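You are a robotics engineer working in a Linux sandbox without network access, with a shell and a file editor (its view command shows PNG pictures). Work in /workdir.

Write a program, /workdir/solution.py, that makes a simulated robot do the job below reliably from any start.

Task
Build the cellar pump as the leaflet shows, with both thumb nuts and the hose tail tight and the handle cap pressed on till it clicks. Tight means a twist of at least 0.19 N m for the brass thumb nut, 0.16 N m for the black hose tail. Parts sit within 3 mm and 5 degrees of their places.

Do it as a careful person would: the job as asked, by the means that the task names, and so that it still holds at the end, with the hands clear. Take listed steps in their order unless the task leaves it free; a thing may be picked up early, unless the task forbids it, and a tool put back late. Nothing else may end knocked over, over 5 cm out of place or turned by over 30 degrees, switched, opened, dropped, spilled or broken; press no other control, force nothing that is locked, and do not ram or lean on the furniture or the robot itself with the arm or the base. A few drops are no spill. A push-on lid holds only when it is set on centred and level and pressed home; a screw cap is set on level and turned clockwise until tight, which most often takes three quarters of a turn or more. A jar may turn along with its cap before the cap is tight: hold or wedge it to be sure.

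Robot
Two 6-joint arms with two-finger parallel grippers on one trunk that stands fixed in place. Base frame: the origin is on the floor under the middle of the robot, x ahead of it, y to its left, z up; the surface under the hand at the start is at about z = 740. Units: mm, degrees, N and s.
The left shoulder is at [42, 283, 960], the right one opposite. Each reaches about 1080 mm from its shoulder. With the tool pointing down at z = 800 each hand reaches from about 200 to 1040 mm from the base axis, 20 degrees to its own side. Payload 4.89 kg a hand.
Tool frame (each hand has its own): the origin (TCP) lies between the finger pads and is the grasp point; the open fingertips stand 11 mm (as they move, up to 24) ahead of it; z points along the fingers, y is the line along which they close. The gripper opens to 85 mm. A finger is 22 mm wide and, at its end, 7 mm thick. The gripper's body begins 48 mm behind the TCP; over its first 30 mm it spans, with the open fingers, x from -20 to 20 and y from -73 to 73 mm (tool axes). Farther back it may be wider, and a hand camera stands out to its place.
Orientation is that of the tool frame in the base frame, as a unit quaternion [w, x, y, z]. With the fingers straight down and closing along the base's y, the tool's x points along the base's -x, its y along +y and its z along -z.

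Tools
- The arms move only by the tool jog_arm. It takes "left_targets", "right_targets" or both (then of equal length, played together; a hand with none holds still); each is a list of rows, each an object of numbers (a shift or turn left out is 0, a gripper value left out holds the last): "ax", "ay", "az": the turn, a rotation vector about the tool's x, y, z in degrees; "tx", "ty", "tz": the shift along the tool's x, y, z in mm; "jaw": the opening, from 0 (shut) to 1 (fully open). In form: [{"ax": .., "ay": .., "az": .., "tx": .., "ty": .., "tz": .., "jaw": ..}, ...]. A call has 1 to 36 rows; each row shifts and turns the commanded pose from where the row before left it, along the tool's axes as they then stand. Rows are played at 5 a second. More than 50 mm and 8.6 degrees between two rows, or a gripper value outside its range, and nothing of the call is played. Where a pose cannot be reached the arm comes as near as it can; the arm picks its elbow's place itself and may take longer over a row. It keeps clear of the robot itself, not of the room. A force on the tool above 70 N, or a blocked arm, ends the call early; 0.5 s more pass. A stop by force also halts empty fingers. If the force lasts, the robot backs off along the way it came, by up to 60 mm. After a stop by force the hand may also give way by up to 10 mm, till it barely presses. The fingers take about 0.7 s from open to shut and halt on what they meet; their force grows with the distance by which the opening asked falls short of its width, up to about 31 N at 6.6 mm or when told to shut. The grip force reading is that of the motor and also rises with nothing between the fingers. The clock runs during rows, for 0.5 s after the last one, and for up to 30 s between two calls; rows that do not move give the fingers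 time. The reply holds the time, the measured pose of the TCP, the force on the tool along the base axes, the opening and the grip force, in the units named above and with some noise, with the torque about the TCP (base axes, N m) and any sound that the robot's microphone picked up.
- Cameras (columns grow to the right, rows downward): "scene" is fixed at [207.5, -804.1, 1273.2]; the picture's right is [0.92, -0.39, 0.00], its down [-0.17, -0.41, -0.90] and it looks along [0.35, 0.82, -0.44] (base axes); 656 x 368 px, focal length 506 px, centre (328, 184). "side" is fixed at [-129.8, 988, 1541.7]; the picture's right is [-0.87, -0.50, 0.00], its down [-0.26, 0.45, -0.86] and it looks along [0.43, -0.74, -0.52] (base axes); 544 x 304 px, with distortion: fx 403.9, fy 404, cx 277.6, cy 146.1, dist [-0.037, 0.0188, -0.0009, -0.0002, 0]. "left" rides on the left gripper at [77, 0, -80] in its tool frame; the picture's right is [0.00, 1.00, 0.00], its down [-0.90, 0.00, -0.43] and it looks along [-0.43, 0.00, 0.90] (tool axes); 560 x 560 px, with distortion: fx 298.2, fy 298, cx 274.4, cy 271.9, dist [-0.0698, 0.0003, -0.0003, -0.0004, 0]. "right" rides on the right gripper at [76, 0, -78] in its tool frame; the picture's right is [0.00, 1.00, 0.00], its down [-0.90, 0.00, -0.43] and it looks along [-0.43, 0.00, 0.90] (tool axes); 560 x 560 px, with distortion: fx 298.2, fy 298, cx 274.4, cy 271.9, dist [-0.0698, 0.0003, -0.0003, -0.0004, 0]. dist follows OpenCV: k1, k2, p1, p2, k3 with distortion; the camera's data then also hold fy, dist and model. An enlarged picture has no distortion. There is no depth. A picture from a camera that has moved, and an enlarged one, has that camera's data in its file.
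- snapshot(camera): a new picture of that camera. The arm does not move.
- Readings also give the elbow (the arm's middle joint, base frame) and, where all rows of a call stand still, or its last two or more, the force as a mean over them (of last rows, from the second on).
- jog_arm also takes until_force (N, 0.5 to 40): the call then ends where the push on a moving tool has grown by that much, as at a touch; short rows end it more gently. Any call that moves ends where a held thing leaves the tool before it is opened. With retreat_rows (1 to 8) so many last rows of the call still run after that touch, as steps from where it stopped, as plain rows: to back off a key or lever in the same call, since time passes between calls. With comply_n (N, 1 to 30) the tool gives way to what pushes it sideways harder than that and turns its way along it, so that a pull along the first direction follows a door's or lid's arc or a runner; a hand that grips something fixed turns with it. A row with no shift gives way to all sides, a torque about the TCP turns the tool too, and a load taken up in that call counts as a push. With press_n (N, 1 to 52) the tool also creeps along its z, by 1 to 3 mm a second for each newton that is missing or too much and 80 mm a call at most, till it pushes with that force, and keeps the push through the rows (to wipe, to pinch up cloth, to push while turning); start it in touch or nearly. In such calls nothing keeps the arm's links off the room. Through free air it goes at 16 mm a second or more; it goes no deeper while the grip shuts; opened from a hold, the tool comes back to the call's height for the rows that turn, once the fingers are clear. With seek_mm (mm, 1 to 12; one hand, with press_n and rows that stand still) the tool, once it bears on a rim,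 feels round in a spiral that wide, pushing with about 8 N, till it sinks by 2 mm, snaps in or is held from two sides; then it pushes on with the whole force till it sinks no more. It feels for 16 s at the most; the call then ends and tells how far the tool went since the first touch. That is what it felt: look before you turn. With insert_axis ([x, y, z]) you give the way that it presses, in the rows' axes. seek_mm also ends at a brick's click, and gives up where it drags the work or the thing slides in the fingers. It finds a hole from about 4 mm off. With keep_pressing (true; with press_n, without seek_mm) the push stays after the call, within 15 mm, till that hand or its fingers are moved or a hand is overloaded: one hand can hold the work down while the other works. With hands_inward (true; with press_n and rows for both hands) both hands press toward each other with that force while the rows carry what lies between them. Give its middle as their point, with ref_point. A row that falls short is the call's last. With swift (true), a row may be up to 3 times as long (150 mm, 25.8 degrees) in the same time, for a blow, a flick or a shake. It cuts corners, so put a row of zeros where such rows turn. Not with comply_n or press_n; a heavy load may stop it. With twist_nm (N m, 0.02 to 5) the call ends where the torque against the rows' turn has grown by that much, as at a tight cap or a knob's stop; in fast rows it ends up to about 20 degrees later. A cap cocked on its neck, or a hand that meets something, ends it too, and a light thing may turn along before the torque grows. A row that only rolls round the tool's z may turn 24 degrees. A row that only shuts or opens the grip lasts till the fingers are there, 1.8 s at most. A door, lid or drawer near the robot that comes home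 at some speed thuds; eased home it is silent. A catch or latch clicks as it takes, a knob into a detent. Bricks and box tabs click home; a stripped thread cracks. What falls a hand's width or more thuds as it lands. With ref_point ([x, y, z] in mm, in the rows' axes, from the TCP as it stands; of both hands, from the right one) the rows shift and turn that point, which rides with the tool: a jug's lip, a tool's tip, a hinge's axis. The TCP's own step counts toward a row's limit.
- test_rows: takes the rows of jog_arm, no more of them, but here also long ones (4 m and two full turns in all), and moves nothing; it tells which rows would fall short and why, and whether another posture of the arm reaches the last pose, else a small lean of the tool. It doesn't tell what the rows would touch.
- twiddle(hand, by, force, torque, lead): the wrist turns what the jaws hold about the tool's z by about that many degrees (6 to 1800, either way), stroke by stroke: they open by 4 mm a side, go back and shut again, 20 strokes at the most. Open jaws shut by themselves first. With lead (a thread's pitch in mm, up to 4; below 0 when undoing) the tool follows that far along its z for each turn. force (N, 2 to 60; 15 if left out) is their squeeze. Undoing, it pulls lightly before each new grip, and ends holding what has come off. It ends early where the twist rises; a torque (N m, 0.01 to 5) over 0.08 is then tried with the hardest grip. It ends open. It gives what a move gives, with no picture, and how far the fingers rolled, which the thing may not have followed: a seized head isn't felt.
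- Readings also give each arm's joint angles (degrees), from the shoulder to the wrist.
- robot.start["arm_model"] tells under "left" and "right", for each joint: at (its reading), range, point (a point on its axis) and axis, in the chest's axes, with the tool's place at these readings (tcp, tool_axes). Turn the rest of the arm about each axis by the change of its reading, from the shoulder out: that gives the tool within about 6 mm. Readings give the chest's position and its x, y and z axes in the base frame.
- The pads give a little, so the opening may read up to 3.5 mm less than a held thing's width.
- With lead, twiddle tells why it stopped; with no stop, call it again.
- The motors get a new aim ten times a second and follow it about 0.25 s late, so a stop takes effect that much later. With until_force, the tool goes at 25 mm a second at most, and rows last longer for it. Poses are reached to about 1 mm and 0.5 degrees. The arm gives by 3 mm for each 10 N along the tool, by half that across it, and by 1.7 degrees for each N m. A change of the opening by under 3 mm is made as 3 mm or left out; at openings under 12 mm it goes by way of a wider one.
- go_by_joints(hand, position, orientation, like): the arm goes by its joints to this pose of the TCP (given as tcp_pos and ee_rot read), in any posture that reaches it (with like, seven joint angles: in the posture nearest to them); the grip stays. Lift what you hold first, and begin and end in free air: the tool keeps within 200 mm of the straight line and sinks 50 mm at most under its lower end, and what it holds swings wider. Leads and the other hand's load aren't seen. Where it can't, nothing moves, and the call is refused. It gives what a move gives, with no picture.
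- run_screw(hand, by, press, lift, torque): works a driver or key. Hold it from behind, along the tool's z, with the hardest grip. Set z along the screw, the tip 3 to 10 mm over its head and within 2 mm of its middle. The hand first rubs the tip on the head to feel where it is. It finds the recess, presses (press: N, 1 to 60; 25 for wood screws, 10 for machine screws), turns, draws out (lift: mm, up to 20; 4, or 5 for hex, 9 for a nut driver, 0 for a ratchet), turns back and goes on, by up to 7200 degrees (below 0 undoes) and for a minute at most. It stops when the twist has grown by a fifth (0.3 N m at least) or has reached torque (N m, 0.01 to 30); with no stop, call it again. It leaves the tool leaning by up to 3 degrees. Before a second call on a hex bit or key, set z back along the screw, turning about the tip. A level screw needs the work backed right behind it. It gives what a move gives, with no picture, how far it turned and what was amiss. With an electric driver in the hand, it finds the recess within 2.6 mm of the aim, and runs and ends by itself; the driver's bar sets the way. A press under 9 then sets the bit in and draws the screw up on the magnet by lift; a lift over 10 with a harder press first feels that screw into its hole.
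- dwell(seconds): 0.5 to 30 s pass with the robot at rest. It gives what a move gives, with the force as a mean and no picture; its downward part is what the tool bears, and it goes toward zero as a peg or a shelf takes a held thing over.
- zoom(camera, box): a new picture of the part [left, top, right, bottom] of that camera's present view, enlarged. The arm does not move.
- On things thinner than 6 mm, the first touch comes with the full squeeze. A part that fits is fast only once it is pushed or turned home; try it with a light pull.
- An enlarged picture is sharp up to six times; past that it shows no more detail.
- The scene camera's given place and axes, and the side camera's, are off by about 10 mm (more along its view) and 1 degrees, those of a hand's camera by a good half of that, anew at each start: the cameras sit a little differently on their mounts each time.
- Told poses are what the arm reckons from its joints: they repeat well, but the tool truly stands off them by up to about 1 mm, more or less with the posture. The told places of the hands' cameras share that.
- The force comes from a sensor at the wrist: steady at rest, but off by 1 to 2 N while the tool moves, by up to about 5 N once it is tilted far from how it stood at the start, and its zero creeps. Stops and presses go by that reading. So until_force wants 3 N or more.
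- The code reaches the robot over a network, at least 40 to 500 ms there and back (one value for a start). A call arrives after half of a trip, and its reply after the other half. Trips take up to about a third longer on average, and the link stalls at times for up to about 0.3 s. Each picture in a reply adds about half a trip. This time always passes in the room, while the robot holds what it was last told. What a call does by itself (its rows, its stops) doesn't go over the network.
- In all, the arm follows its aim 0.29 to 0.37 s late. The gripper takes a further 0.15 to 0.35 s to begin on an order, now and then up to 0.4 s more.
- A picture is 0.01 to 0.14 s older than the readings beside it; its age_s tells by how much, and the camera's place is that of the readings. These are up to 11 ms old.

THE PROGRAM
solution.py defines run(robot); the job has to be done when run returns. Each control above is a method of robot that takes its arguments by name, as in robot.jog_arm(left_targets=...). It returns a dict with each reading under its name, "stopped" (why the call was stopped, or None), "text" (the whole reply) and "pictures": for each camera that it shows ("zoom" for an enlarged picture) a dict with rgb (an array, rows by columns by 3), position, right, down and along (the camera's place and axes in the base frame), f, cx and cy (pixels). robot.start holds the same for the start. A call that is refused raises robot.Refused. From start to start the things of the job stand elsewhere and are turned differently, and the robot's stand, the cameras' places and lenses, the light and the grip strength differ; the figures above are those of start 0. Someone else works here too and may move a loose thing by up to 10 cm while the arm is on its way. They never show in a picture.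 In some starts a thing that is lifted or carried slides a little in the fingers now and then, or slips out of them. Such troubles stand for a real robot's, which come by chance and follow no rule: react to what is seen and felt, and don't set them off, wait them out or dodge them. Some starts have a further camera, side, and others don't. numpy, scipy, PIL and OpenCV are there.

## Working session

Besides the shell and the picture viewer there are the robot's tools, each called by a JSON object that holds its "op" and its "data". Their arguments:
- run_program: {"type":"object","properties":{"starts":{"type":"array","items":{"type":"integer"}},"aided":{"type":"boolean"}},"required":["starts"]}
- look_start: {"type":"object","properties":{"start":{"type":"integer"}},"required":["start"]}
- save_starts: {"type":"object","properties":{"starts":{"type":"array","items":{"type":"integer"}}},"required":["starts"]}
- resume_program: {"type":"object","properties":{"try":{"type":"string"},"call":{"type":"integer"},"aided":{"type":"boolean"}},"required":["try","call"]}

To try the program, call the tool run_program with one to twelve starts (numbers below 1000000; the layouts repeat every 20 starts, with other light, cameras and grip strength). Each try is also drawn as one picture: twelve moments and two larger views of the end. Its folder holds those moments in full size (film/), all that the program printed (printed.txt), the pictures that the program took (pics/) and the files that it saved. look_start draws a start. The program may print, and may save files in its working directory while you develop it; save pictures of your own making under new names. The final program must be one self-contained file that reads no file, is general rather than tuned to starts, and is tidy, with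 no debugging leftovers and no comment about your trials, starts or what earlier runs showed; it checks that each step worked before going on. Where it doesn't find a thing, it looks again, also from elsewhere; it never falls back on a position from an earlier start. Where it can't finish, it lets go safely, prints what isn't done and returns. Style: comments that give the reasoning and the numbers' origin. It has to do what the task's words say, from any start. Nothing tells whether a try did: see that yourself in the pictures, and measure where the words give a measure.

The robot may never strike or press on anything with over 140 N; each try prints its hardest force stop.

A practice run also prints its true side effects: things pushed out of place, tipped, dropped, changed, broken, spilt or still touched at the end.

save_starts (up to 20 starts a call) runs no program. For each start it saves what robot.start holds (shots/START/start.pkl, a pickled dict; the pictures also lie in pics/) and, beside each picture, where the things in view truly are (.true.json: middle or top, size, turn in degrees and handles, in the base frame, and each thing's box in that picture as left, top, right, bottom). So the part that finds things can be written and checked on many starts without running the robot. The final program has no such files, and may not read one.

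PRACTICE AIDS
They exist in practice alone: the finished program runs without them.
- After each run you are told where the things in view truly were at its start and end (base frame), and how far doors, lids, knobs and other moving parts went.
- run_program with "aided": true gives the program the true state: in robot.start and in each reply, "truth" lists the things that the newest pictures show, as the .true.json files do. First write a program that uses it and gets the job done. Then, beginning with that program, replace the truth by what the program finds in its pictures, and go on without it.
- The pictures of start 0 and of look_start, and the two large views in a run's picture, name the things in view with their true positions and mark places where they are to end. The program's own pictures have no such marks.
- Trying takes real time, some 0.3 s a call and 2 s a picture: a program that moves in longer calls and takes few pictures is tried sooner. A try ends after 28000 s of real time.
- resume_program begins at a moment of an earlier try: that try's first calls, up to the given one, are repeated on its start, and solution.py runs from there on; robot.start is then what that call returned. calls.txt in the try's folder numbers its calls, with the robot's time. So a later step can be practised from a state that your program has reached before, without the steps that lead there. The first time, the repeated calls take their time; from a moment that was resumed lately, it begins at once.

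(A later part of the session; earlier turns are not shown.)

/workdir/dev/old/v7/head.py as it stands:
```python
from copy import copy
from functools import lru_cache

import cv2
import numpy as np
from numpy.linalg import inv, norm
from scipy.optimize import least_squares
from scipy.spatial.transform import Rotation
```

```bash
cd /workdir; wc -l dev/*.py; cat dev/lg.sh dev/tq.sh; ls runs/028_start47
```

```text
    21 dev/build.py
    66 dev/devlib.py
   105 dev/dims.py
    30 dev/dims2.py
    83 dev/harness.py
    18 dev/head.py
    67 dev/lib0.py
   126 dev/mock.py
    17 dev/mont.py
   222 dev/p1_geom.py
   144 dev/p2_parts.py
   266 dev/p3_vision.py
   237 dev/p4_hand.py
   334 dev/p5_bench.py
   176 dev/p6_find.py
   134 dev/p7_screw.py
   479 dev/p8_job.py
     7 dev/sub.py
    29 dev/t_detect.py
    29 dev/t_find.py
    15 dev/t_grip.py
    18 dev/t_lost.py
    15 dev/t_nut.py
    31 dev/t_refind.py
    35 dev/x_arm.py
  2704 total
#!/bin/bash
# lg.sh RUN [from [to]] [m] : the log without the many fits of the searches
awk -v a=${2:-0} -v b=${3:-99999} -v m=${4:-0} '{n=substr($1,2)+0} n<a||n>b{next} /   foot \[/{next} /    measure/{k++; buf=buf $0 "\n"; last=$0; next} /  find /{k=0;buf=""} {if(k>0){ if(k<=4||m) printf "%s",buf; else print last " (+" k-1 ")"}; k=0; buf=""; print}' $(ls -d /workdir/runs/$1* | awk "{print length, \$0}" | sort -n | head -1 | cut -d" " -f2)/log.txt | sed 's/np.float64//g; s/  */ /g' | cut -c1-220
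#!/bin/bash
# twist readings of a run's screwing steps
for r in "$@"; do echo == $r; grep -E "spun|probe|stroke|closed 2[56]|checkpoint (6|7|8|10)" /workdir/runs/$r/log.txt | awk '/checkpoint 6/{p=1} p' | sed -E 's/\[[^]]*\]//g; s/^#[0-9]+ //' | awk '{ if ($2=="probe") printf "%s ",$4; else if ($2=="spun") {if ($3>0.05) printf "S%s ",$3; else printf "."} else if ($2=="stroke") printf "k%.0f ",$5; else if ($2=="closed") printf "grip %s ",$4; else print "|",$1}'; done
calls.txt
film
film.png
log.txt
pics
printed.txt
solution.py
states.pkl
tape.pkl
```

```bash
cd /workdir/dev; cat head.py p1_geom.py p2_parts.py
```

```text
"""Builds the cellar pump in the leaflet's order: strainer, casing, shaft, impeller, seal, motor,
two thumb nuts, poppet, hose tail and handle cap.

Each part has a model of simple solids, whose edges are fitted to enlarged pictures from the hands'
cameras. The same fit finds a part on the bench, tells how it sits in the fingers and checks it on
its seat. The fits are good to half a millimetre once each camera has been calibrated on the pump's
foot. Parts are lowered by feel; one that lies is passed to the other hand, which stands it up.
A step that goes wrong is taken up again from a new look."""

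from copy import copy
from functools import lru_cache
from itertools import islice, product

import cv2
import numpy as np
from numpy.linalg import inv, norm
from scipy.optimize import least_squares
from scipy.spatial.transform import Rotation
# ------------------------------------------------------------------ poses (4 x 4, mm and degrees)

UP = np.array([0.0, 0.0, 1.0])


def unit(v):
    v = np.asarray(v, float)
    return v / np.maximum(norm(v, axis=-1, keepdims=True), 1e-12)


def shift(x=0.0, y=0.0, z=0.0):
    T = np.eye(4)
    T[:3, 3] = x, y, z
    return T


def turn(x=0.0, y=0.0, z=0.0):
    """The pose turned by the rotation vector (x, y, z)."""
    T = np.eye(4)
    T[:3, :3] = cv2.Rodrigues(np.radians([float(x), float(y), float(z)]))[0]
    return T


def rotvec(T):
    return Rotation.from_matrix(T[:3, :3]).as_rotvec(degrees=True)


def place(T, points):
    return np.asarray(points, float) @ T[:3, :3].T + T[:3, 3]


def angle(a, b):
    return float(np.degrees(np.arctan2(norm(np.cross(a, b)), np.dot(a, b))))


def swing(a, b):
    """The shortest turn that takes direction a to direction b."""
    axis = np.cross(a, b)
    if norm(axis) < 1e-9:
        axis = np.cross(a, [0.6, 0.8, 0.0])
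    return turn(*unit(axis) * angle(a, b))


def about(point, T):
    """The turn T carried out about a point."""
    return shift(*point) @ T @ shift(*-np.asarray(point, float))


def heading(v):
    return float(np.degrees(np.arctan2(v[1], v[0])))


def wrap(a, period=360.0):
    return (a + period / 2) % period - period / 2


def best_first(choices):
    """Sorts tuples that begin with their merit."""
    return sorted(choices, key=lambda choice: -choice[0])


def best_of(choices):
    return best_first(choices)[0]


# ------------------------------------------------------------------ shapes


def segment(a, b, step):
    """Points along a straight edge, and its direction at each."""
    a, b = np.asarray(a, float), np.asarray(b, float)
    n = max(1, round(norm(b - a) / step))
    return a + np.outer((np.arange(n) + 0.5) / n, b - a), np.tile(unit(b - a), (n, 1))


class Lathe:
    """A turned solid: outer and inner profile as (radius, height) pairs from the bottom up.
    Its rims between the two `dull` heights do not show in pictures."""

    CELL = 0.125  # mm to a cell of the distance table over radius and height

    def __init__(self, outer, inner=(), at=np.eye(4), dull=(0, 0)):
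        self.outer, self.inner = np.array(outer, float), np.array(inner, float).reshape(-1, 2)
        self.at, self.back = at, inv(at)
        self.rims = [(r, z) for r, z in np.vstack([self.outer, self.inner]) if not dull[0] < z < dull[1]]
        self.low = np.array([0.0, self.outer[0, 1] - 2])
        self.high = self.outer.max(0) + 2
        closing = self.inner[::-1] if len(self.inner) else self.outer[[-1, 0]] * [0, 1]
        section = np.zeros(((self.high - self.low) / self.CELL + 2).astype(int)[::-1], np.uint8)
        corners = (np.vstack([self.outer, closing]) - self.low) / self.CELL
        cv2.fillPoly(section, [np.round(corners).astype(np.int32)], 1)
        out, deep = (cv2.distanceTransform(m, cv2.DIST_L2, 5) for m in (1 - section, section))
        self.table = (out - np.maximum(deep - 1, 0)) * self.CELL

    def distance(self, points):
        p = place(self.back, points)
        r, z = np.hypot(p[..., 0], p[..., 1]), p[..., 2]
        rc, zc = np.minimum(r, self.high[0]), np.clip(z, self.low[1], self.high[1])
        cell = self.table[((zc - self.low[1]) / self.CELL + 0.5).astype(int),
                          (rc / self.CELL + 0.5).astype(int)]
        return cell + np.hypot(r - rc, z - zc)

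    def edges(self, eye, step):
        """Its rims, and the outlines of its walls as seen from the eye."""
        ex, ey, ez = place(self.back, eye)
        found = []
        for r, z in self.rims:
            a = np.linspace(0, 2 * np.pi, max(10, round(2 * np.pi * r / step)), endpoint=False)
            c, s = np.cos(a), np.sin(a)
            found.append((np.c_[r * c, r * s, np.full(len(a), z)], np.c_[-s, c, 0 * a]))
        for (r0, z0), (r1, z1) in zip(self.outer, self.outer[1:]):
            if z1 - z0 > 1.5:
                # The line of sight grazes the cone where its radius at the eye's height
                # equals the eye's distance from the axis along that meridian.
                graze = (r0 + (r1 - r0) * (ez - z0) / (z1 - z0)) / max(np.hypot(ex, ey), 1e-6)
                for side in (-1, 1) if abs(graze) < 0.9 else ():
                    a = np.arctan2(ey, ex) + side * np.arccos(graze)
                    c, s = np.cos(a), np.sin(a)
                    found.append(segment((r0 * c, r0 * s, z0), (r1 * c, r1 * s, z1), step))
        return [(place(self.at, p), t @ self.at[:3, :3].T) for p, t in found]

    def skin(self, step):
        """Points all over its outside."""
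        profile = np.vstack([self.outer[:1] * [0, 1], self.outer, self.outer[-1:] * [0, 1]])
        if len(self.inner):
            profile[[0, -1]] = self.inner[[0, -1]]
        rings = np.vstack([profile] + [segment(a, b, step)[0] for a, b in zip(profile, profile[1:])
                                       if norm(b - a) > step])
        return place(self.at, [(r * np.cos(a), r * np.sin(a), z) for r, z in rings
                               for a in np.linspace(0, 2 * np.pi, int(2 * np.pi * r / step) + 2)])


class Prism:
    """A convex outline (anticlockwise) drawn up from one height to another."""

    def __init__(self, outline, low, high, at=np.eye(4), sides=None):
        self.outline, self.low, self.high = np.array(outline, float), low, high
        self.at, self.back = at, inv(at)
        self.sides = list(zip(self.outline, np.roll(self.outline, -1, 0)))
        along = unit([b - a for a, b in self.sides])
        self.normals = np.c_[along[:, 1], -along[:, 0]]
        self.offsets = (self.normals * self.outline).sum(1)
        self.shown = self.sides if sides is None else [self.sides[i] for i in sides]

    def distance(self, points):
        x, y, z = np.moveaxis(place(self.back, points), -1, 0)
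        far = np.maximum(self.low - z, z - self.high)
        for (nx, ny), offset in zip(self.normals, self.offsets):
            far = np.maximum(far, x * nx + y * ny - offset)
        return far

    def edges(self, eye, step):
        found = [segment((*a, z), (*b, z), step) for z in (self.low, self.high) for a, b in self.shown]
        return [(place(self.at, p), t @ self.at[:3, :3].T) for p, t in found]

    def skin(self, step):
        """Points all over its sides."""
        rim = np.vstack([self.outline] + [segment(a, b, step)[0] for a, b in self.sides])
        heights = np.linspace(self.low, self.high, int((self.high - self.low) / step) + 2)
        return place(self.at, [(x, y, z) for x, y in rim for z in heights])


class Placed:
    """Solids that stand at a pose, as one solid."""

    def __init__(self, solids, at):
        self.solids, self.at, self.back = solids, at, inv(at)

    def distance(self, points):
        return distance(self.solids, place(self.back, points))

    def edges(self, eye, step):
        points, tangents = edges(self.solids, place(self.back, eye), step)
        return [(place(self.at, points), tangents @ self.at[:3, :3].T)]

    def skin(self, step):
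        return place(self.at, skin(self.solids, step))


def box(x0, x1, y0, y1, z0, z1, sides=None):
    (x0, x1), (y0, y1) = sorted((x0, x1)), sorted((y0, y1))
    return Prism([(x0, y0), (x1, y0), (x1, y1), (x0, y1)], z0, z1, sides=sides)


def tube(outer, inner, low, high, x=0.0, y=0.0):
    bore = [(inner, low), (inner, high)] if inner else ()
    return Lathe([(outer, low), (outer, high)], bore, shift(x, y))


def rod(a, b, radius):
    a, b = np.array(a, float), np.array(b, float)
    return Lathe([(radius, 0), (radius, norm(b - a))], at=shift(*a) @ swing(UP, b - a), dull=(-np.inf, np.inf))


def distance(solids, points):
    """About how far each point is from the nearest of the solids; below 0 inside."""
    return np.min([solid.distance(points) for solid in solids], axis=0)


def skin(solids, step):
    return np.vstack([solid.skin(step) for solid in solids])


def edges(solids, eye, step):
    found = [edge for solid in solids for edge in solid.edges(eye, step)]
    return np.vstack([p for p, _ in found]), np.vstack([t for _, t in found])


def hidden(solids, points, eye):
    """Which points the solids hide from the eye. Each line of sight is walked in steps as long
    as the free room round it, and of 0.7 mm at least."""
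    ray, left = unit(eye - points), norm(eye - points, axis=1)
    gone, blocked = np.full(len(points), 0.7), np.zeros(len(points), bool)
    live = np.arange(len(points))
    for count in range(40):
        if not len(live):
            break
        room = distance(solids, points[live] + ray[live] * gone[live, None])
        blocked[live] = room < -0.15
        gone[live] += np.maximum(room, 0.7 + 0.1 * count)
        live = live[~blocked[live] & (gone[live] < left[live])]
    return blocked
# ------------------------------------------------------------------ the kit
# Sizes were measured on enlarged pictures of the parts. A part's frame has its origin in the
# middle of its underside and z up its axis. On the built pump x runs along the two studs and
# -y points along the foot's arrow, where the leaflet has the outlet and the motor's label.

STUD, OUTLET = 66.0, 68.0  # the studs' and the outlet's distance from the pump's axis
BOARD = 12.0  # the work board's thickness
ON_BUSH = 57.6  # the TCP's height over the foot's underside when the shut fingertips touch its bush
ARROW = np.array([0.0, -35.0, 9.7])  # the yellow arrow on the foot
TABLE = 740.0  # about the height of the bench top, as the task gives it


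class Part:
    def __init__(self, name, solids, colour, area, period=None, share=0.8):
        """area: the square mm that it covers from above, and share: how much of it has its colour.
        period: the turn (degrees) after which it looks the same; None if it is round."""
        self.name, self.solids, self.colour, self.period = name, solids, colour, period
        self.area, self.share = area, share
        self.skin = skin(solids, 4.0)
        self.few = self.skin[::len(self.skin) // 60 + 1]
        self.height = float(self.skin[:, 2].max())
        self.middle = np.array([0.0, 0.0, self.height / 2])
        self.radius = float(norm(self.skin - self.middle, axis=1).max())

    def flipped(self, T):
        return T @ about(self.middle, turn(y=180))

    def alike(self, T, like):
        """Of the poses in which it looks as at T, the nearest to another."""
        if self in REVERSIBLE and T[:3, 2] @ like[:3, 2] < 0:
            T = self.flipped(T)
        spin = heading((inv(T) @ swing(like[:3, 2], T[:3, 2]) @ like)[:3, 0])
        return T @ turn(z=spin - wrap(spin, self.period) if self.period else spin)

    def apart(self, a, b):
        """The mm and the degrees between two of its poses."""
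        return norm(place(a, self.middle) - place(b, self.middle)), norm(rotvec(inv(b) @ self.alike(a, b)))


FOOT = Part('pump foot', [
    Prism([(82.7, -21.2), (82.7, 21.2), (30.5, 49.3), (-30.5, 49.3),
           (-82.7, 21.2), (-82.7, -21.2), (-30.5, -49.3), (30.5, -49.3)], 0, 9.1),
    Lathe([(24.3, 9.7), (24.3, 11.8), (22.4, 13.8)]),
    Lathe([(7, 13.8), (7, 33.8)], [(3.1, 13.8), (3.1, 32.3), (4.55, 33.8)]),
    *[tube(9, 0, 9.7, 29.4, x) for x in (-STUD, STUD)],
    *[Lathe([(3, 29.4), (3, 77), (2.2, 78)], at=shift(x)) for x in (-STUD, STUD)]], 'black', 12000, 180)
STRAINER = Part('strainer ring', [
    Lathe([(29, 0), (29, 19.8)], [(26.1, 0), (24.9, 1.2), (24.9, 18.6), (26.1, 19.8)])], 'steel', 700, share=0.5)
CASING = Part('casing', [
    Lathe([(35.9, 0), (35.9, 24)], [(10.9, 0), (10.9, 2.9), (26.9, 2.9), (26.9, 22.6), (27.9, 24)]),
    Lathe([(15, 0), (15, 44)], [(6.55, 0), (6.55, 42), (8.6, 44)], shift(y=-OUTLET)),
    box(-11.8, 11.8, -58, -34, 1, 20, (1, 3)),
    *[tube(12, 3.55, 0, 23.8, x) for x in (-STUD, STUD)],
    *[box(35 * s, 58 * s, -8.9, 8.9, 0, 23.8, (0, 2)) for s in (-1, 1)]], 'yellow', 6000, 360)
SHAFT = Part('shaft', [Lathe([(2.2, 0), (3, 0.8), (3, 65.2), (2.2, 66)])], 'white', 100, share=0.4)
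IMPELLER = Part('impeller', [
    Lathe([(23.4, 0), (23.4, 2.4), (9.9, 2.4), (9.9, 16), (9.9, 43)], [(3.35, 0), (3.35, 43)])],
    'red', 1700, share=0.45)
SEAL = Part('sealing ring', [
    Lathe([(25.2, 0), (26.5, 4.9), (29.5, 4.9), (29.5, 8)], [(21.9, 0), (21.9, 8)])], 'blue', 1200)
# The soft seal lifts only when squeezed to 47 mm or less; it then narrows, but grows no longer.
# The fingers end about 1 mm short of the opening that is asked.
SEAL_SQUEEZE = 40.0
SQUEEZED_SEAL = Part(SEAL.name, [Placed(SEAL.solids, np.diag([1, (SEAL_SQUEEZE + 1) / 59, 1, 1]))], 'blue', 850)
MOTOR = Part('motor', [
    Lathe([(33.9, 0), (33.9, 5.9), (27.9, 5.9), (27.9, 79), (27.1, 80), (24.9, 80), (24.9, 86.4), (23.3, 88)]),
    *[tube(12, 3.7, 0, 5.9, x) for x in (-STUD, STUD)],
    *[box(33 * s, 58 * s, -8.8, 8.8, 0, 5.9, (0, 2)) for s in (-1, 1)]], 'black', 5000, 180, 0.6)
NUT = Part('thumb nut', [
    Lathe([(8, 0), (8, 5), (12.8, 5), (12.8, 16)], [(3.3, 0), (3.3, 16)])], 'brass', 480)
POPPET = Part('valve poppet', [
    Lathe([(4.75, 0), (5.95, 1.2), (5.95, 12), (10.5, 12), (10.5, 14.9), (9.9, 15.5),
           (5, 15.5), (5, 27.8), (3.8, 29)])], 'green', 340)
TAIL = Part('hose tail', [
    Lathe([(19.6, 0), (19.6, 21), (15, 21), (9.35, 31), (9.35, 34), (10.95, 34), (9.35, 42),
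           (10.95, 42), (9.35, 50), (10.95, 50), (9.35, 59)],
          [(17, 0), (15.5, 2), (15.5, 18), (6.9, 26), (6.9, 59)], dull=(25, 55))], 'black', 1500)
CAP = Part('handle cap', [
    Lathe([(29, 0), (29, 11), (24, 16)]), rod((-12.8, 0, 38.2), (12.8, 0, 38.2), 4),
    *[rod((19 * s, 0, 16), (19 * s, 0, 32.3), 4) for s in (-1, 1)],
    *[rod((19 * s, 0, 32.3), (12.8 * s, 0, 38.2), 4) for s in (-1, 1)]], 'yellow', 2600, 180)

REVERSIBLE = (STRAINER, SHAFT)  # the same either way up

# Where a part that lies is taken across its axis: the height of the fingers' middle on it, its width
# there, and how far their tips pass its axis. The first leave its upper end free for the other hand.
CROSS_GRIPS = {TAIL: [(10, 38.5, 10), (19, 38.5, 10)],
               POPPET: [(-2, 11.8, 6), (-4.5, 11.8, 6), (6, 21, 6), (13.4, 21, 6)],
               SHAFT: [(16, 6, 2.5), (33, 6, 2.5)], IMPELLER: [(1, 46.8, 10)], STRAINER: [(-4, 58, 10), (10, 58, 10)],
               NUT: [(-7, 16, 7), (10, 25.6, 7)], MOTOR: [(26, 55.8, 10)], CAP: [(0, 58, 10)]}

# What is glued to the work board, in the frame of the foot that stands in its nest: the board,
# the nest's four strips, the shaft's block, the low block beside it and the seal's two rails.
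SHAFT_HOME = shift(150, -65)
SHAFT_BLOCK = box(134, 166, -81, -49, 0, 26)
FIXTURES = [box(-350, 350, -120, 200, -BOARD, 0),
            *[box(-20, 20, 50 * s, 59 * s, 0, 7) for s in (-1, 1)],
            *[box(82 * s, 91 * s, -20, 20, 0, 7) for s in (-1, 1)],
            SHAFT_BLOCK, box(197, 227, -80, -50, 0, 10),
            *[box(-150 + 13 * s, -150 + 22 * s, 99, 167, 0, 9) for s in (-1, 1)]]


def ground(points, blocks):
    """The height of the bench, or of the highest of these blocks, under each point."""
    return np.max([np.where(block.distance(points * [1, 1, 0] + UP * block.high) < 0.01, block.high, -BOARD)
                   for block in blocks], axis=0)


# The bench top, and the room that is left to the leaflet's stand and the wall behind the board.
BENCH = [box(-1200, 1200, -600, 700, -100, -BOARD),
         Prism([(212, -BOARD), (700, -BOARD), (700, 270), (418, 270)], -270, 270,
               turn(z=90) @ turn(x=90)),
         box(-1200, 1200, 420, 700, -BOARD, 400)]
LEAFLET = box(-270, 270, 200, 700, -BOARD, 400)  # its drawings are easily taken for parts


def tip_depth(gap):
    """How far the fingertips stand ahead of the TCP: they swing on links 57 mm long."""
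    return float(np.sqrt(57.15 ** 2 - (gap / 2 - 5.2) ** 2) - 32.5)


@lru_cache(maxsize=None)
def fingers(gap):
    """The palm and the fingers in the tool frame, at an opening of so many whole mm."""
    tip, half = tip_depth(gap), gap / 2
    knuckle = (61 + 14 * (gap / 85) ** 0.7, -65 - 0.3 * gap)
    links = [(half + 1, tip - 38), (5, -80), (knuckle[0], knuckle[1] - 7), (knuckle[0], knuckle[1] + 6),
             (half + 32, tip - 45), (half + 13, tip - 38)]
    solids = [box(-19, 19, -24, 24, -105, -49)]
    for s in (-1, 1):
        solids += [box(-11, 11, s * half, s * (half + 7), tip - 38, tip),
                   box(-8, 8, s * (half + 7), s * (half + 13), tip - 38, tip - 6),
                   Prism(links, -17, 17, turn(z=90 * s) @ turn(x=90))]
    return solids


# The gripper's base, the camera with its bracket, and the box on the side opposite.
WRIST = [tube(38, 0, -160, -103), box(62, 99, -15, 15, -120, -84), box(38, 62, -6, 6, -130, -104),
         box(-54, -29, -22, 22, -123, -85)]


@lru_cache(maxsize=None)
def gripper_skin(gap):
    return skin(fingers(gap) + WRIST, 5.0)
```

```bash
cd /workdir/dev; cat p4_hand.py p6_find.py
```

```text
# ------------------------------------------------------------------ one arm with its gripper and camera

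DOWN = turn(y=180)  # fingers straight down, the camera on the side of the robot
ROW_KEYS = ('tx', 'ty', 'tz', 'ax', 'ay', 'az')
STILL = {'tx': 0.0}
GIVE = np.array([0.15, 0.15, 0.3])  # mm that the tool gives for each newton, along its axes
# Joint limits that keep clear of the stretched and the folded elbow, of the wrist's flip and of
# the hand meeting its own forearm.
SOFT_LIMITS = np.array([(-160, 160), (-85, 105), (-1, 1), (10, 155), (0, 200), (20, 160), (-168, 168)])


class Trouble(Exception):
    """Something did not go as planned; the step is taken up again from a new look."""


def opening(gap):
    return {'jaw': float(np.clip(gap / 85, 0, 1))}


def posture(T):
    """A tool pose as place, lean from straight down (two numbers) and turn about its own axis."""
    lean = swing(-UP, T[:3, 2])
    return np.r_[T[:3, 3], rotvec(lean)[:2], heading((inv(lean) @ T @ DOWN)[:3, 0])]


def tool_at(x, y, z, lean_x=0.0, lean_y=0.0, yaw=0.0):
    return shift(x, y, z) @ turn(lean_x, lean_y) @ turn(z=yaw) @ DOWN


class Hand:
    def __init__(self, robot, side):
        self.robot, self.side = robot, side
        self.sign = 1 if side == 'left' else -1
        self.read(robot.start)
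        model = robot.start['arm_model'][side]
        self.zero, self.pivots, self.axes = (np.array(model[k], float) for k in ('at', 'point', 'axis'))
        self.pivots += robot.start['chest position']
        self.zero_tool = self.aim = self.tool
        ranges = np.array(model['range'], float)
        self.limits = np.maximum(SOFT_LIMITS[:, 0], ranges[:, 0]), np.minimum(SOFT_LIMITS[:, 1], ranges[:, 1])
        self.lens = robot.start['pictures'][side]
        self.mount = inv(self.tool) @ View(self.lens).told
        self.correction = np.eye(4)  # from the camera's told pose to its true one
        self.clicked = False  # whether a click was heard while this hand moved

    def read(self, reply):
        w, *xyz = reply[f'{self.side}_ee_rot']
        self.tool = shift(*reply[f'{self.side}_tcp_pos'])
        self.tool[:3, :3] = Rotation.from_quat([*xyz, w]).as_matrix()
        self.joints = np.array(reply[f'{self.side}_joint angles'], float)
        self.force = np.array(reply[f'{self.side}_ft_force'], float)
        self.torque = np.array(reply[f'{self.side}_ft_torque'], float)
        self.gap = float(reply[f'{self.side}_finger_gap'])
        self.squeeze = float(reply[f'{self.side}_gripper_force'])
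        return reply

    # ---- kinematics

    def chain(self, joints):
        """The tool's pose, and a point on each joint's axis and its direction."""
        T, pivots, axes = np.eye(4), [], []
        for pivot, axis, change in zip(self.pivots, self.axes, joints - self.zero):
            pivots.append(place(T, pivot))
            axes.append(T[:3, :3] @ axis)
            step = turn(*axis * change)
            step[:3, 3] = pivot - step[:3, :3] @ pivot
            T = T @ step
        return T @ self.zero_tool, np.array(pivots), np.array(axes)

    def bones(self, joints):
        """Points along the middle of the forearm, the wrist and the gripper."""
        T, pivots, _ = self.chain(joints)
        corners = [*pivots[3:], T[:3, 3]]
        return np.vstack([np.linspace(a, b, 8) for a, b in zip(corners, corners[1:])])

    def solve(self, goal, joints):
        """The joint angles for a pose near to that of the given ones; None if there are none."""
        for _ in range(12):
            T, pivots, axes = self.chain(joints)
            spin = cv2.Rodrigues(goal[:3, :3] @ T[:3, :3].T)[0].ravel()
            error = np.r_[goal[:3, 3] - T[:3, 3], 200 * spin]
            if norm(error) < 2:
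                return joints
            J = np.c_[np.cross(axes, T[:3, 3] - pivots), 200 * axes].T
            change = np.degrees(J.T @ np.linalg.solve(J @ J.T + 25 * np.eye(6), error))
            joints = joints + change * min(1.0, 25 / np.abs(change).max())
        return None

    def line(self, start, joints, goal):
        """A straight way from start to goal, as (first posture, last posture, last joints), turning
        whichever way round the wrist allows; None if the arm cannot follow it."""
        a, b = posture(start), posture(goal)
        short = wrap(b[5] - a[5])
        slack = np.minimum(self.limits[0], joints - 1), np.maximum(self.limits[1], joints + 1)
        for yaw in (short, short - np.copysign(360, short)):
            b[5], q = a[5] + yaw, joints
            count = 1 + int(max(norm((b - a)[:3]) / 90, norm((b - a)[3:5]) / 15, abs(yaw) / 45))
            for u in np.arange(1, count + 1) / count:
                q = self.solve(tool_at(*a + (b - a) * u), q)
                if q is None or (q < slack[0]).any() or (q > slack[1]).any():
                    break
            else:
                return a, b.copy(), q
        return None

    def reach(self, goal):
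        """The joint angles at a pose, coming from where the arm stood at first; None if out of reach."""
        way = self.line(self.zero_tool, self.zero, goal)
        return None if way is None else way[2]

    def eased(self, goal):
        """The pose, or if that is too far out, the same with the tool leaning back as little as will do."""
        axis = unit(np.cross(goal[:3, 3] - self.pivots[0], UP))
        poses = (about(goal[:3, 3], turn(*axis * lean)) @ goal for lean in (0, 8, 16, 24))
        return next((T for T in poses if self.reach(T) is not None), goal)

    # ---- moving

    def jog(self, rows, **options):
        reply = self.robot.jog_arm(**{f'{self.side}_targets': rows}, **options)
        self.follow(rows, reply)
        return reply

    def follow(self, rows, reply):
        """Keeps track of the commanded pose, on which the next rows build. The arm comes to rest
        up to 0.5 mm off it, so one reading tells it only roughly."""
        self.read(reply)
        self.clicked |= any(sound in str(reply.get('heard')) for sound in ('snap', 'click'))
        start = self.aim
        for row in rows:
            step = [row.get(key, 0.0) for key in ROW_KEYS]
            self.aim = self.aim @ shift(*step[:3]) @ turn(*step[3:])
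        relaxed = self.tool @ shift(*-GIVE * (self.force @ self.tool[:3, :3]) * (norm(self.force) > 3))
        off = inv(self.aim) @ relaxed
        lost = reply['stopped'] or norm(off[:3, 3]) > 2 or norm(rotvec(off)) > 1
        far = norm(self.aim[:3, 3] - start[:3, 3]) > 100
        self.aim = relaxed if lost else (self.aim @ shift(*off[:3, 3] * (0.8 if far else 0.3))
                                         @ turn(*rotvec(off) * 0.3))

    def rows_through(self, poses, start=None):
        steps = [inv(a) @ b for a, b in zip([self.aim if start is None else start, *poses], poses)]
        return [dict(zip(ROW_KEYS, map(float, np.r_[step[:3, 3], rotvec(step)]))) for step in steps]

    def glide(self, stops, speed=1.0):
        """A pose for each row of a way through free air: straight from stop to stop, easing in and
        out, at up to 80 mm and 18 degrees a row."""
        poses, at, joints = [], self.aim, self.joints
        for stop in stops:
            way = self.line(at, joints, stop)
            if way is None:
                raise Trouble(f'the {self.side} arm cannot reach a pose')
            a, b, joints = way
            length = max(norm((b - a)[:3]) / 80, (norm((b - a)[3:5]) + abs(b[5] - a[5])) / 18) / speed
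            pace, at = np.array([0.25]), stop
            while pace.sum() < length:
                row = np.arange(len(pace) + 1)
                pace = np.minimum(1, 0.25 + 0.35 * np.minimum(row, row[::-1]))
            poses += [tool_at(*a + (b - a) * u) for u in np.cumsum(pace) / pace.sum()]
        return poses

    def go(self, *stops, speed=1.0, gap=None):
        """Moves through the stops; the fingers take this opening on the way."""
        play({self: self.glide(stops, speed)}, gap)

    def settle(self, goal, within=0.6):
        """Goes to the goal, and again till the readings have it close enough across the tool."""
        for _ in range(4):
            off = inv(goal) @ self.tool
            if norm(off[:3, 3] * [1, 1, 0.4]) < within and norm(rotvec(off)) < 0.5:
                break
            self.go(goal)

    def feel(self, force, *legs):
        """Moves along legs, each a goal and the mm to a row, till the push has grown by `force`.
        Tells whether it has. A stop takes 0.35 s, in which 1.5 mm a row add 9 N."""
        poses, start = [], self.aim
        for goal, step in legs:
            rest = inv(start) @ goal
            count = 1 + int(max(norm(rest[:3, 3]) / step, norm(rotvec(rest)) / 4))
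            poses += [start @ shift(*rest[:3, 3] * u) @ turn(*rotvec(rest) * u)
                      for u in np.arange(1, count + 1) / count]
            start = goal
        return any(self.jog(self.rows_through(poses[first:first + 35]) + [STILL], until_force=force)['stopped']
                   for first in range(0, len(poses), 35))

    def jaws(self, gap, *stops):
        """Opens or shuts the fingers, and when they are there goes through the stops."""
        self.jog([opening(gap), *self.rows_through(self.glide(stops, 0.4)), STILL])

    def holds(self, width):
        """Whether there is a thing this wide between the fingers; even the soft seal takes 1 N."""
        return abs(self.gap - width) < 3.8 and self.squeeze > 0.45

    # ---- looking

    def camera_over(self, point, away, lean_x=0.0, lean_y=0.0, yaw=0.0, inward=0.0):
        """The tool pose from which the camera sees the point `away` mm off: straight along the
        tool, or by `inward` degrees toward the fingers."""
        sight = place(turn(y=-inward), UP * away)
        return tool_at(*point, lean_x, lean_y, yaw) @ shift(*-self.mount[:3, 3] - sight)

    def eye(self, tool=None):
        return ((self.tool if tool is None else tool) @ self.mount @ self.correction)[:3, 3]

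    def look(self, points, border=8.0):
        """An enlarged picture of the room round these points."""
        p = place(inv(self.tool @ self.mount @ self.correction), np.atleast_2d(points))
        depth = np.maximum(p[:, 2:], 20)
        xy = np.clip(p[:, :2] / depth, -1.2, 1.2)
        bent = xy * (1 + self.lens['dist'][0] * (xy * xy).sum(1, keepdims=True))
        uv = [self.lens['cx'], self.lens['cy']] + self.lens['f'] * bent
        side = min(self.lens['rgb'].shape[:2])
        # Past six times an enlarged picture shows no more.
        half = np.clip(np.ptp(uv, axis=0).max() / 2 + border * self.lens['f'] / depth.mean(),
                       side / 11, side / 2)
        middle = np.clip((uv.min(0) + uv.max(0)) / 2, half, side - half)
        return self.picture([int(round(c)) for c in (*middle - half, *middle + half)])

    def picture(self, frame):
        return View(self.robot.zoom(camera=self.side, box=frame)['pictures']['zoom'], self.correction)


def play(ways, gap=None):
    """Plays the poses of one hand or of both together, 35 rows to a call."""
    longest = max(map(len, ways.values()))
    for first in range(0, longest, 35):
        count = min(35, longest - first) + 1
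        rows = {hand: (hand.rows_through(poses[first:first + 35]) + [STILL] * count)[:count]
                for hand, poses in ways.items()}
        for hand in ways if gap else ():
            rows[hand][count // 3] = {**rows[hand][count // 3], **opening(gap)}
        robot = next(iter(ways)).robot
        reply = robot.jog_arm(swift=True, **{f'{hand.side}_targets': rows[hand] for hand in ways})
        for hand in ways:
            hand.follow(rows[hand], reply)
        if reply['stopped']:
            raise Trouble(f"an arm was stopped: {reply['stopped']}")
# ------------------------------------------------------------------ finding the parts

# Shifts (x, y) of the place from which the bench is looked over, for when a thing is not found.
OUTLOOKS = ((0, 0), (-130, 0), (60, -190), (60, 190))


class Finder(Bench):
    """Finds the foot and the loose parts in pictures from the hands."""

    def __init__(self, robot):
        super().__init__(robot)
        self.first_look, self.laid_out = [], {}  # the first pictures of the parts, and where each was in them

    def overview(self, x, y):
        """Four pictures of the bench, from both hands high over either side of this place.
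        Together they span about 450 mm ahead and 1100 across."""
        play({hand: hand.glide([hand.eased(shift(z=max(2, TABLE + 260 - hand.tool[2, 3])) @ hand.tool),
                                tool_at(x, y + 240 * hand.sign, TABLE + 390)]) for hand in self.hands}, 85)
        return [Sketch(hand.picture([left, 10, left + 320, 330]), hand) for hand in self.hands for left in (10, 230)]

    def find_foot(self):
        def level(spot):
            return [shift(*spot[:2], TABLE + BOARD) @ turn(z=spin) for spin in range(0, 180, 10)]

        spots = np.array([(x, y, TABLE + 30) for x in range(320, 961, 40) for y in range(-400, 401, 40)])
        for dx, dy in OUTLOOKS:
            sketches = self.overview(620 + dx, dy)
            found = []
            for T in search(FOOT, sketches, spots, level):
                for sketch in sketches:
                    if sketch.view.shows(place(T, FOOT.few)).all():
                        fitted, (support,) = fit(FOOT.solids, T, [sketch.view], 6.0, (10.0, (1, 1, 8)))
                        ends = [fitted, fitted @ turn(z=180)]
                        arrows = [sketch.area('yellow', place(end, ARROW), 10) for end in ends]
                        log('  foot', fitted[:3, 3], rotvec(fitted), support, arrows)
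                        if support > LIKELY and max(arrows) > 20 + 2 * min(arrows):
                            found.append((support, ends[int(np.argmax(arrows))]))
            if found:
                _, T = best_of(found)
                self.foot = shift(*T[:3, 3]) @ turn(z=heading(T[:3, 0]))
                return
        raise Trouble('the pump foot was not found')

    def resting(self, part, spot, anyhow):
        """The poses in which a part may rest at a spot: as laid out, or fallen anyhow."""
        local = place(inv(self.foot), spot) * [1, 1, 0]
        spins = np.arange(0, part.period or 1, 10)
        turns = [turn(z=spin) for spin in spins]
        # Near the board's edge a part may lean outward, with one side on the bench.
        outward = local - np.clip(local, [-310, -80, 0], [310, 160, 0])
        if 0 < norm(outward) < 90:
            turns += [turn(*tilt * unit(np.cross(UP, outward))) @ each for tilt in (11, 22) for each in turns]
        # The tail and the poppet stand on little, and are as likely to lie; the shaft stands only in a hole.
        if anyhow or part in (TAIL, POPPET):
            turns = [] if part is SHAFT else turns
            turns += [turn(y=180) @ turn(z=spin) for spin in spins if part not in REVERSIBLE]
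            tilts = (90,) if part is SHAFT else (68, 90, 108)
            turns += [turn(z=way) @ turn(y=tilt) @ turn(z=spin)
                      for way, tilt, spin in product(range(0, 360, 15), tilts, range(0, part.period or 1, 90))]
        # What has fallen may also have come to rest on the pump.
        lifts = (0, 30, 60) if anyhow and distance(FOOT.solids, local) < 25 else (0,)
        poses = []
        for each in turns:
            T = shift(*local) @ each @ shift(*-part.middle)
            points = place(T, part.few)
            sunk = (ground(points, FIXTURES if part is SEAL else FIXTURES[:1]) - points[:, 2]).max()
            poses += [self.foot @ shift(z=sunk + lift) @ T for lift in lifts]
        return poses

    def judge(self, piece, T, sketches):
        """Fits a loose piece near a pose. Gives a mark for its edges and its colour, and the pose."""
        # A few edges that peep out from behind another thing would match anything.
        points, others = place(T, piece.part.few), self.others(piece)
        sketches = [sketch for sketch in sketches if sketch.view.shows(points).mean() > 0.85
                    and hidden(others, points, sketch.view.eye).mean() < 0.65]
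        if not sketches:
            return 0.0, T
        views = [sketch.view for sketch in sketches]
        support, T = self.measure(piece, T, views, 3.0, LEVEL)
        better, leaning = self.measure(piece, T, views, 2.0, RESTING)
        if better > support + 0.03:
            support, T = better, leaning
        if piece.part in REVERSIBLE and T[2, 2] < 0:
            T = piece.part.flipped(T)
        # Upside down is the less likely where the pictures leave it open.
        return (support * max(sketch.coloured(piece.part, T).item() for sketch in sketches)
                * (0.85 if T[2, 2] < -0.7 else 1)), T

    def leaning(self, part, T, sketches):
        """The likeliest pose of a part that is tipped from pose T, as it leans on something."""
        slid, low = [], place(T, part.few)[:, 2].min()
        sketches = [sketch for sketch in sketches if sketch.view.shows(T[:3, 3])] or sketches
        for way, tilt in product(range(0, 360, 45), (9, 18, 27)):
            tipped = about(place(T, part.middle), turn(*tilt * turn(z=way)[:3, 0])) @ T
            tipped = shift(z=low - place(tipped, part.few)[:, 2].min()) @ tipped
            slid += [sketch.slide(part, tipped, 8) for sketch in sketches]
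        return best_of(slid)[1]

    def find(self, piece, sketches, spots, anyhow, guesses=(), misses=()):
        """Seeks a loose piece at the guessed poses and round these spots, and counts less what is
        near a place where it has been missed. Gives the best mark and pose."""
        part, others = piece.part, self.others(piece) + [Placed([LEAFLET], self.foot)]

        def free(T):
            return (distance(others, place(T, part.few)) < 1).mean() < 0.25

        def weighed(T):
            mark, T = self.judge(piece, T, sketches)
            return mark * 0.7 ** sum(norm(place(T, part.middle) - miss) < 20 for miss in misses), T

        poses = search(part, sketches, spots, lambda spot: self.resting(part, spot, anyhow), free)
        best = best_of([(0.0, None), *map(weighed, (*guesses, *poses))])
        if anyhow and best[0] < SURE:
            best = best_of([best, *(weighed(self.leaning(part, T, sketches)) for T in poses[:6])])
        if best[1] is not None and part in (POPPET, NUT, SEAL):  # their two ends look much alike
            best = best_of([best, weighed(part.flipped(best[1]))])
        log('  find', piece.name, best[0], None if best[1] is None else (place(inv(self.foot) @ best[1], part.middle), round(angle(best[1][:3, 2], UP))))
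        return best

    def find_again(self, piece, sketches, news, effort):
        """Seeks a loose piece as laid out, or near where it was; with an effort of 1 then anyhow and
        anywhere else, and with 2 even on the pump, which has the colours of many parts. `news` are
        the sketches without what cannot be this piece. Gives the best mark and pose."""
        spots = place(self.foot, [(x, y, 15) for x in range(-520, 521, 40) for y in range(-400, 201, 40)])
        homes = [self.foot @ SHAFT_HOME] if piece.part is SHAFT else []
        as_laid = sketches, spots[distance(self.others(piece), spots) > piece.part.radius - 40], False, []
        if piece.last_seen is None:
            if homes:  # white and thin, it shows well only from close by, where it is checked
                return 1.0, homes[0]
            stages = [as_laid, (sketches, spots, True, [])]
        else:
            # Someone may have moved it by 100 mm; what fell may have rolled, or be on its seat.
            # What was missed may never have been there.
            near = norm((spots - piece.last_seen)[:, :2], axis=1) < 200
            apart = distance(FOOT.solids, place(inv(self.foot), spots) * [1, 1, 0]) >= 25
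            seats = [shift(z=higher) @ self.foot @ piece.seat
                     for higher in np.arange(0, piece.bears + 2, 3) if piece.carried]
            stages = [(news, spots[near & apart], True, seats + homes), (news, spots[~near & apart], True, [])]
            if piece.misses:
                stages.append(as_laid)
            if piece.carried and effort > 1:
                stages.append((news, spots[~apart], True, []))
        best = FAINT, None
        for stage in stages if effort else stages[:1]:
            best = best_of([best, self.find(piece, *stage, piece.misses)])
            if best[0] > LIKELY:
                break
        return best

    def look_round(self, wanted):
        """Looks the bench over till the wanted piece is found; a faint match counts only after a look
        from elsewhere. The others are checked too, the large ones first, as they hide and resemble
        small ones. What has gone missing is sought where the bench has changed since the first look."""
        best = FAINT, None
        for count, (dx, dy) in enumerate(OUTLOOKS):
            sketches = self.overview(self.foot[0, 3] + 15 + dx, self.foot[1, 3] + dy)
            loose = sorted(self.loose(), key=lambda piece: -piece.part.area)
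            for piece in loose:
                if (piece.rest is not None and piece.part is not SHAFT
                        and any(sketch.view.shows(piece.points()).all() for sketch in sketches)
                        and self.judge(piece, piece.rest, sketches)[0] < FAINT):
                    piece.lose()
            for piece in (piece for piece in loose if piece.rest is None):
                news = sketches
                if piece in self.laid_out and not count:
                    own = [points for other, points in self.laid_out.items() if other.part is piece.part]
                    news = [sketch.news(before, own) for sketch, before in zip(sketches, self.first_look)]
                piece.mark, piece.rest = self.find_again(piece, sketches, news, 1 + count if piece is wanted else 0)
            if not self.first_look:
                self.first_look, self.laid_out = sketches, {piece: piece.points() for piece in self.standing()}
            best = best_of([best, (wanted.mark, wanted.rest)])
            if best[0] > (FAINT if count else LIKELY):
                wanted.mark, wanted.rest = best
                return
            wanted.rest = None
        raise Trouble(f'the {wanted.name} was not found')
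```

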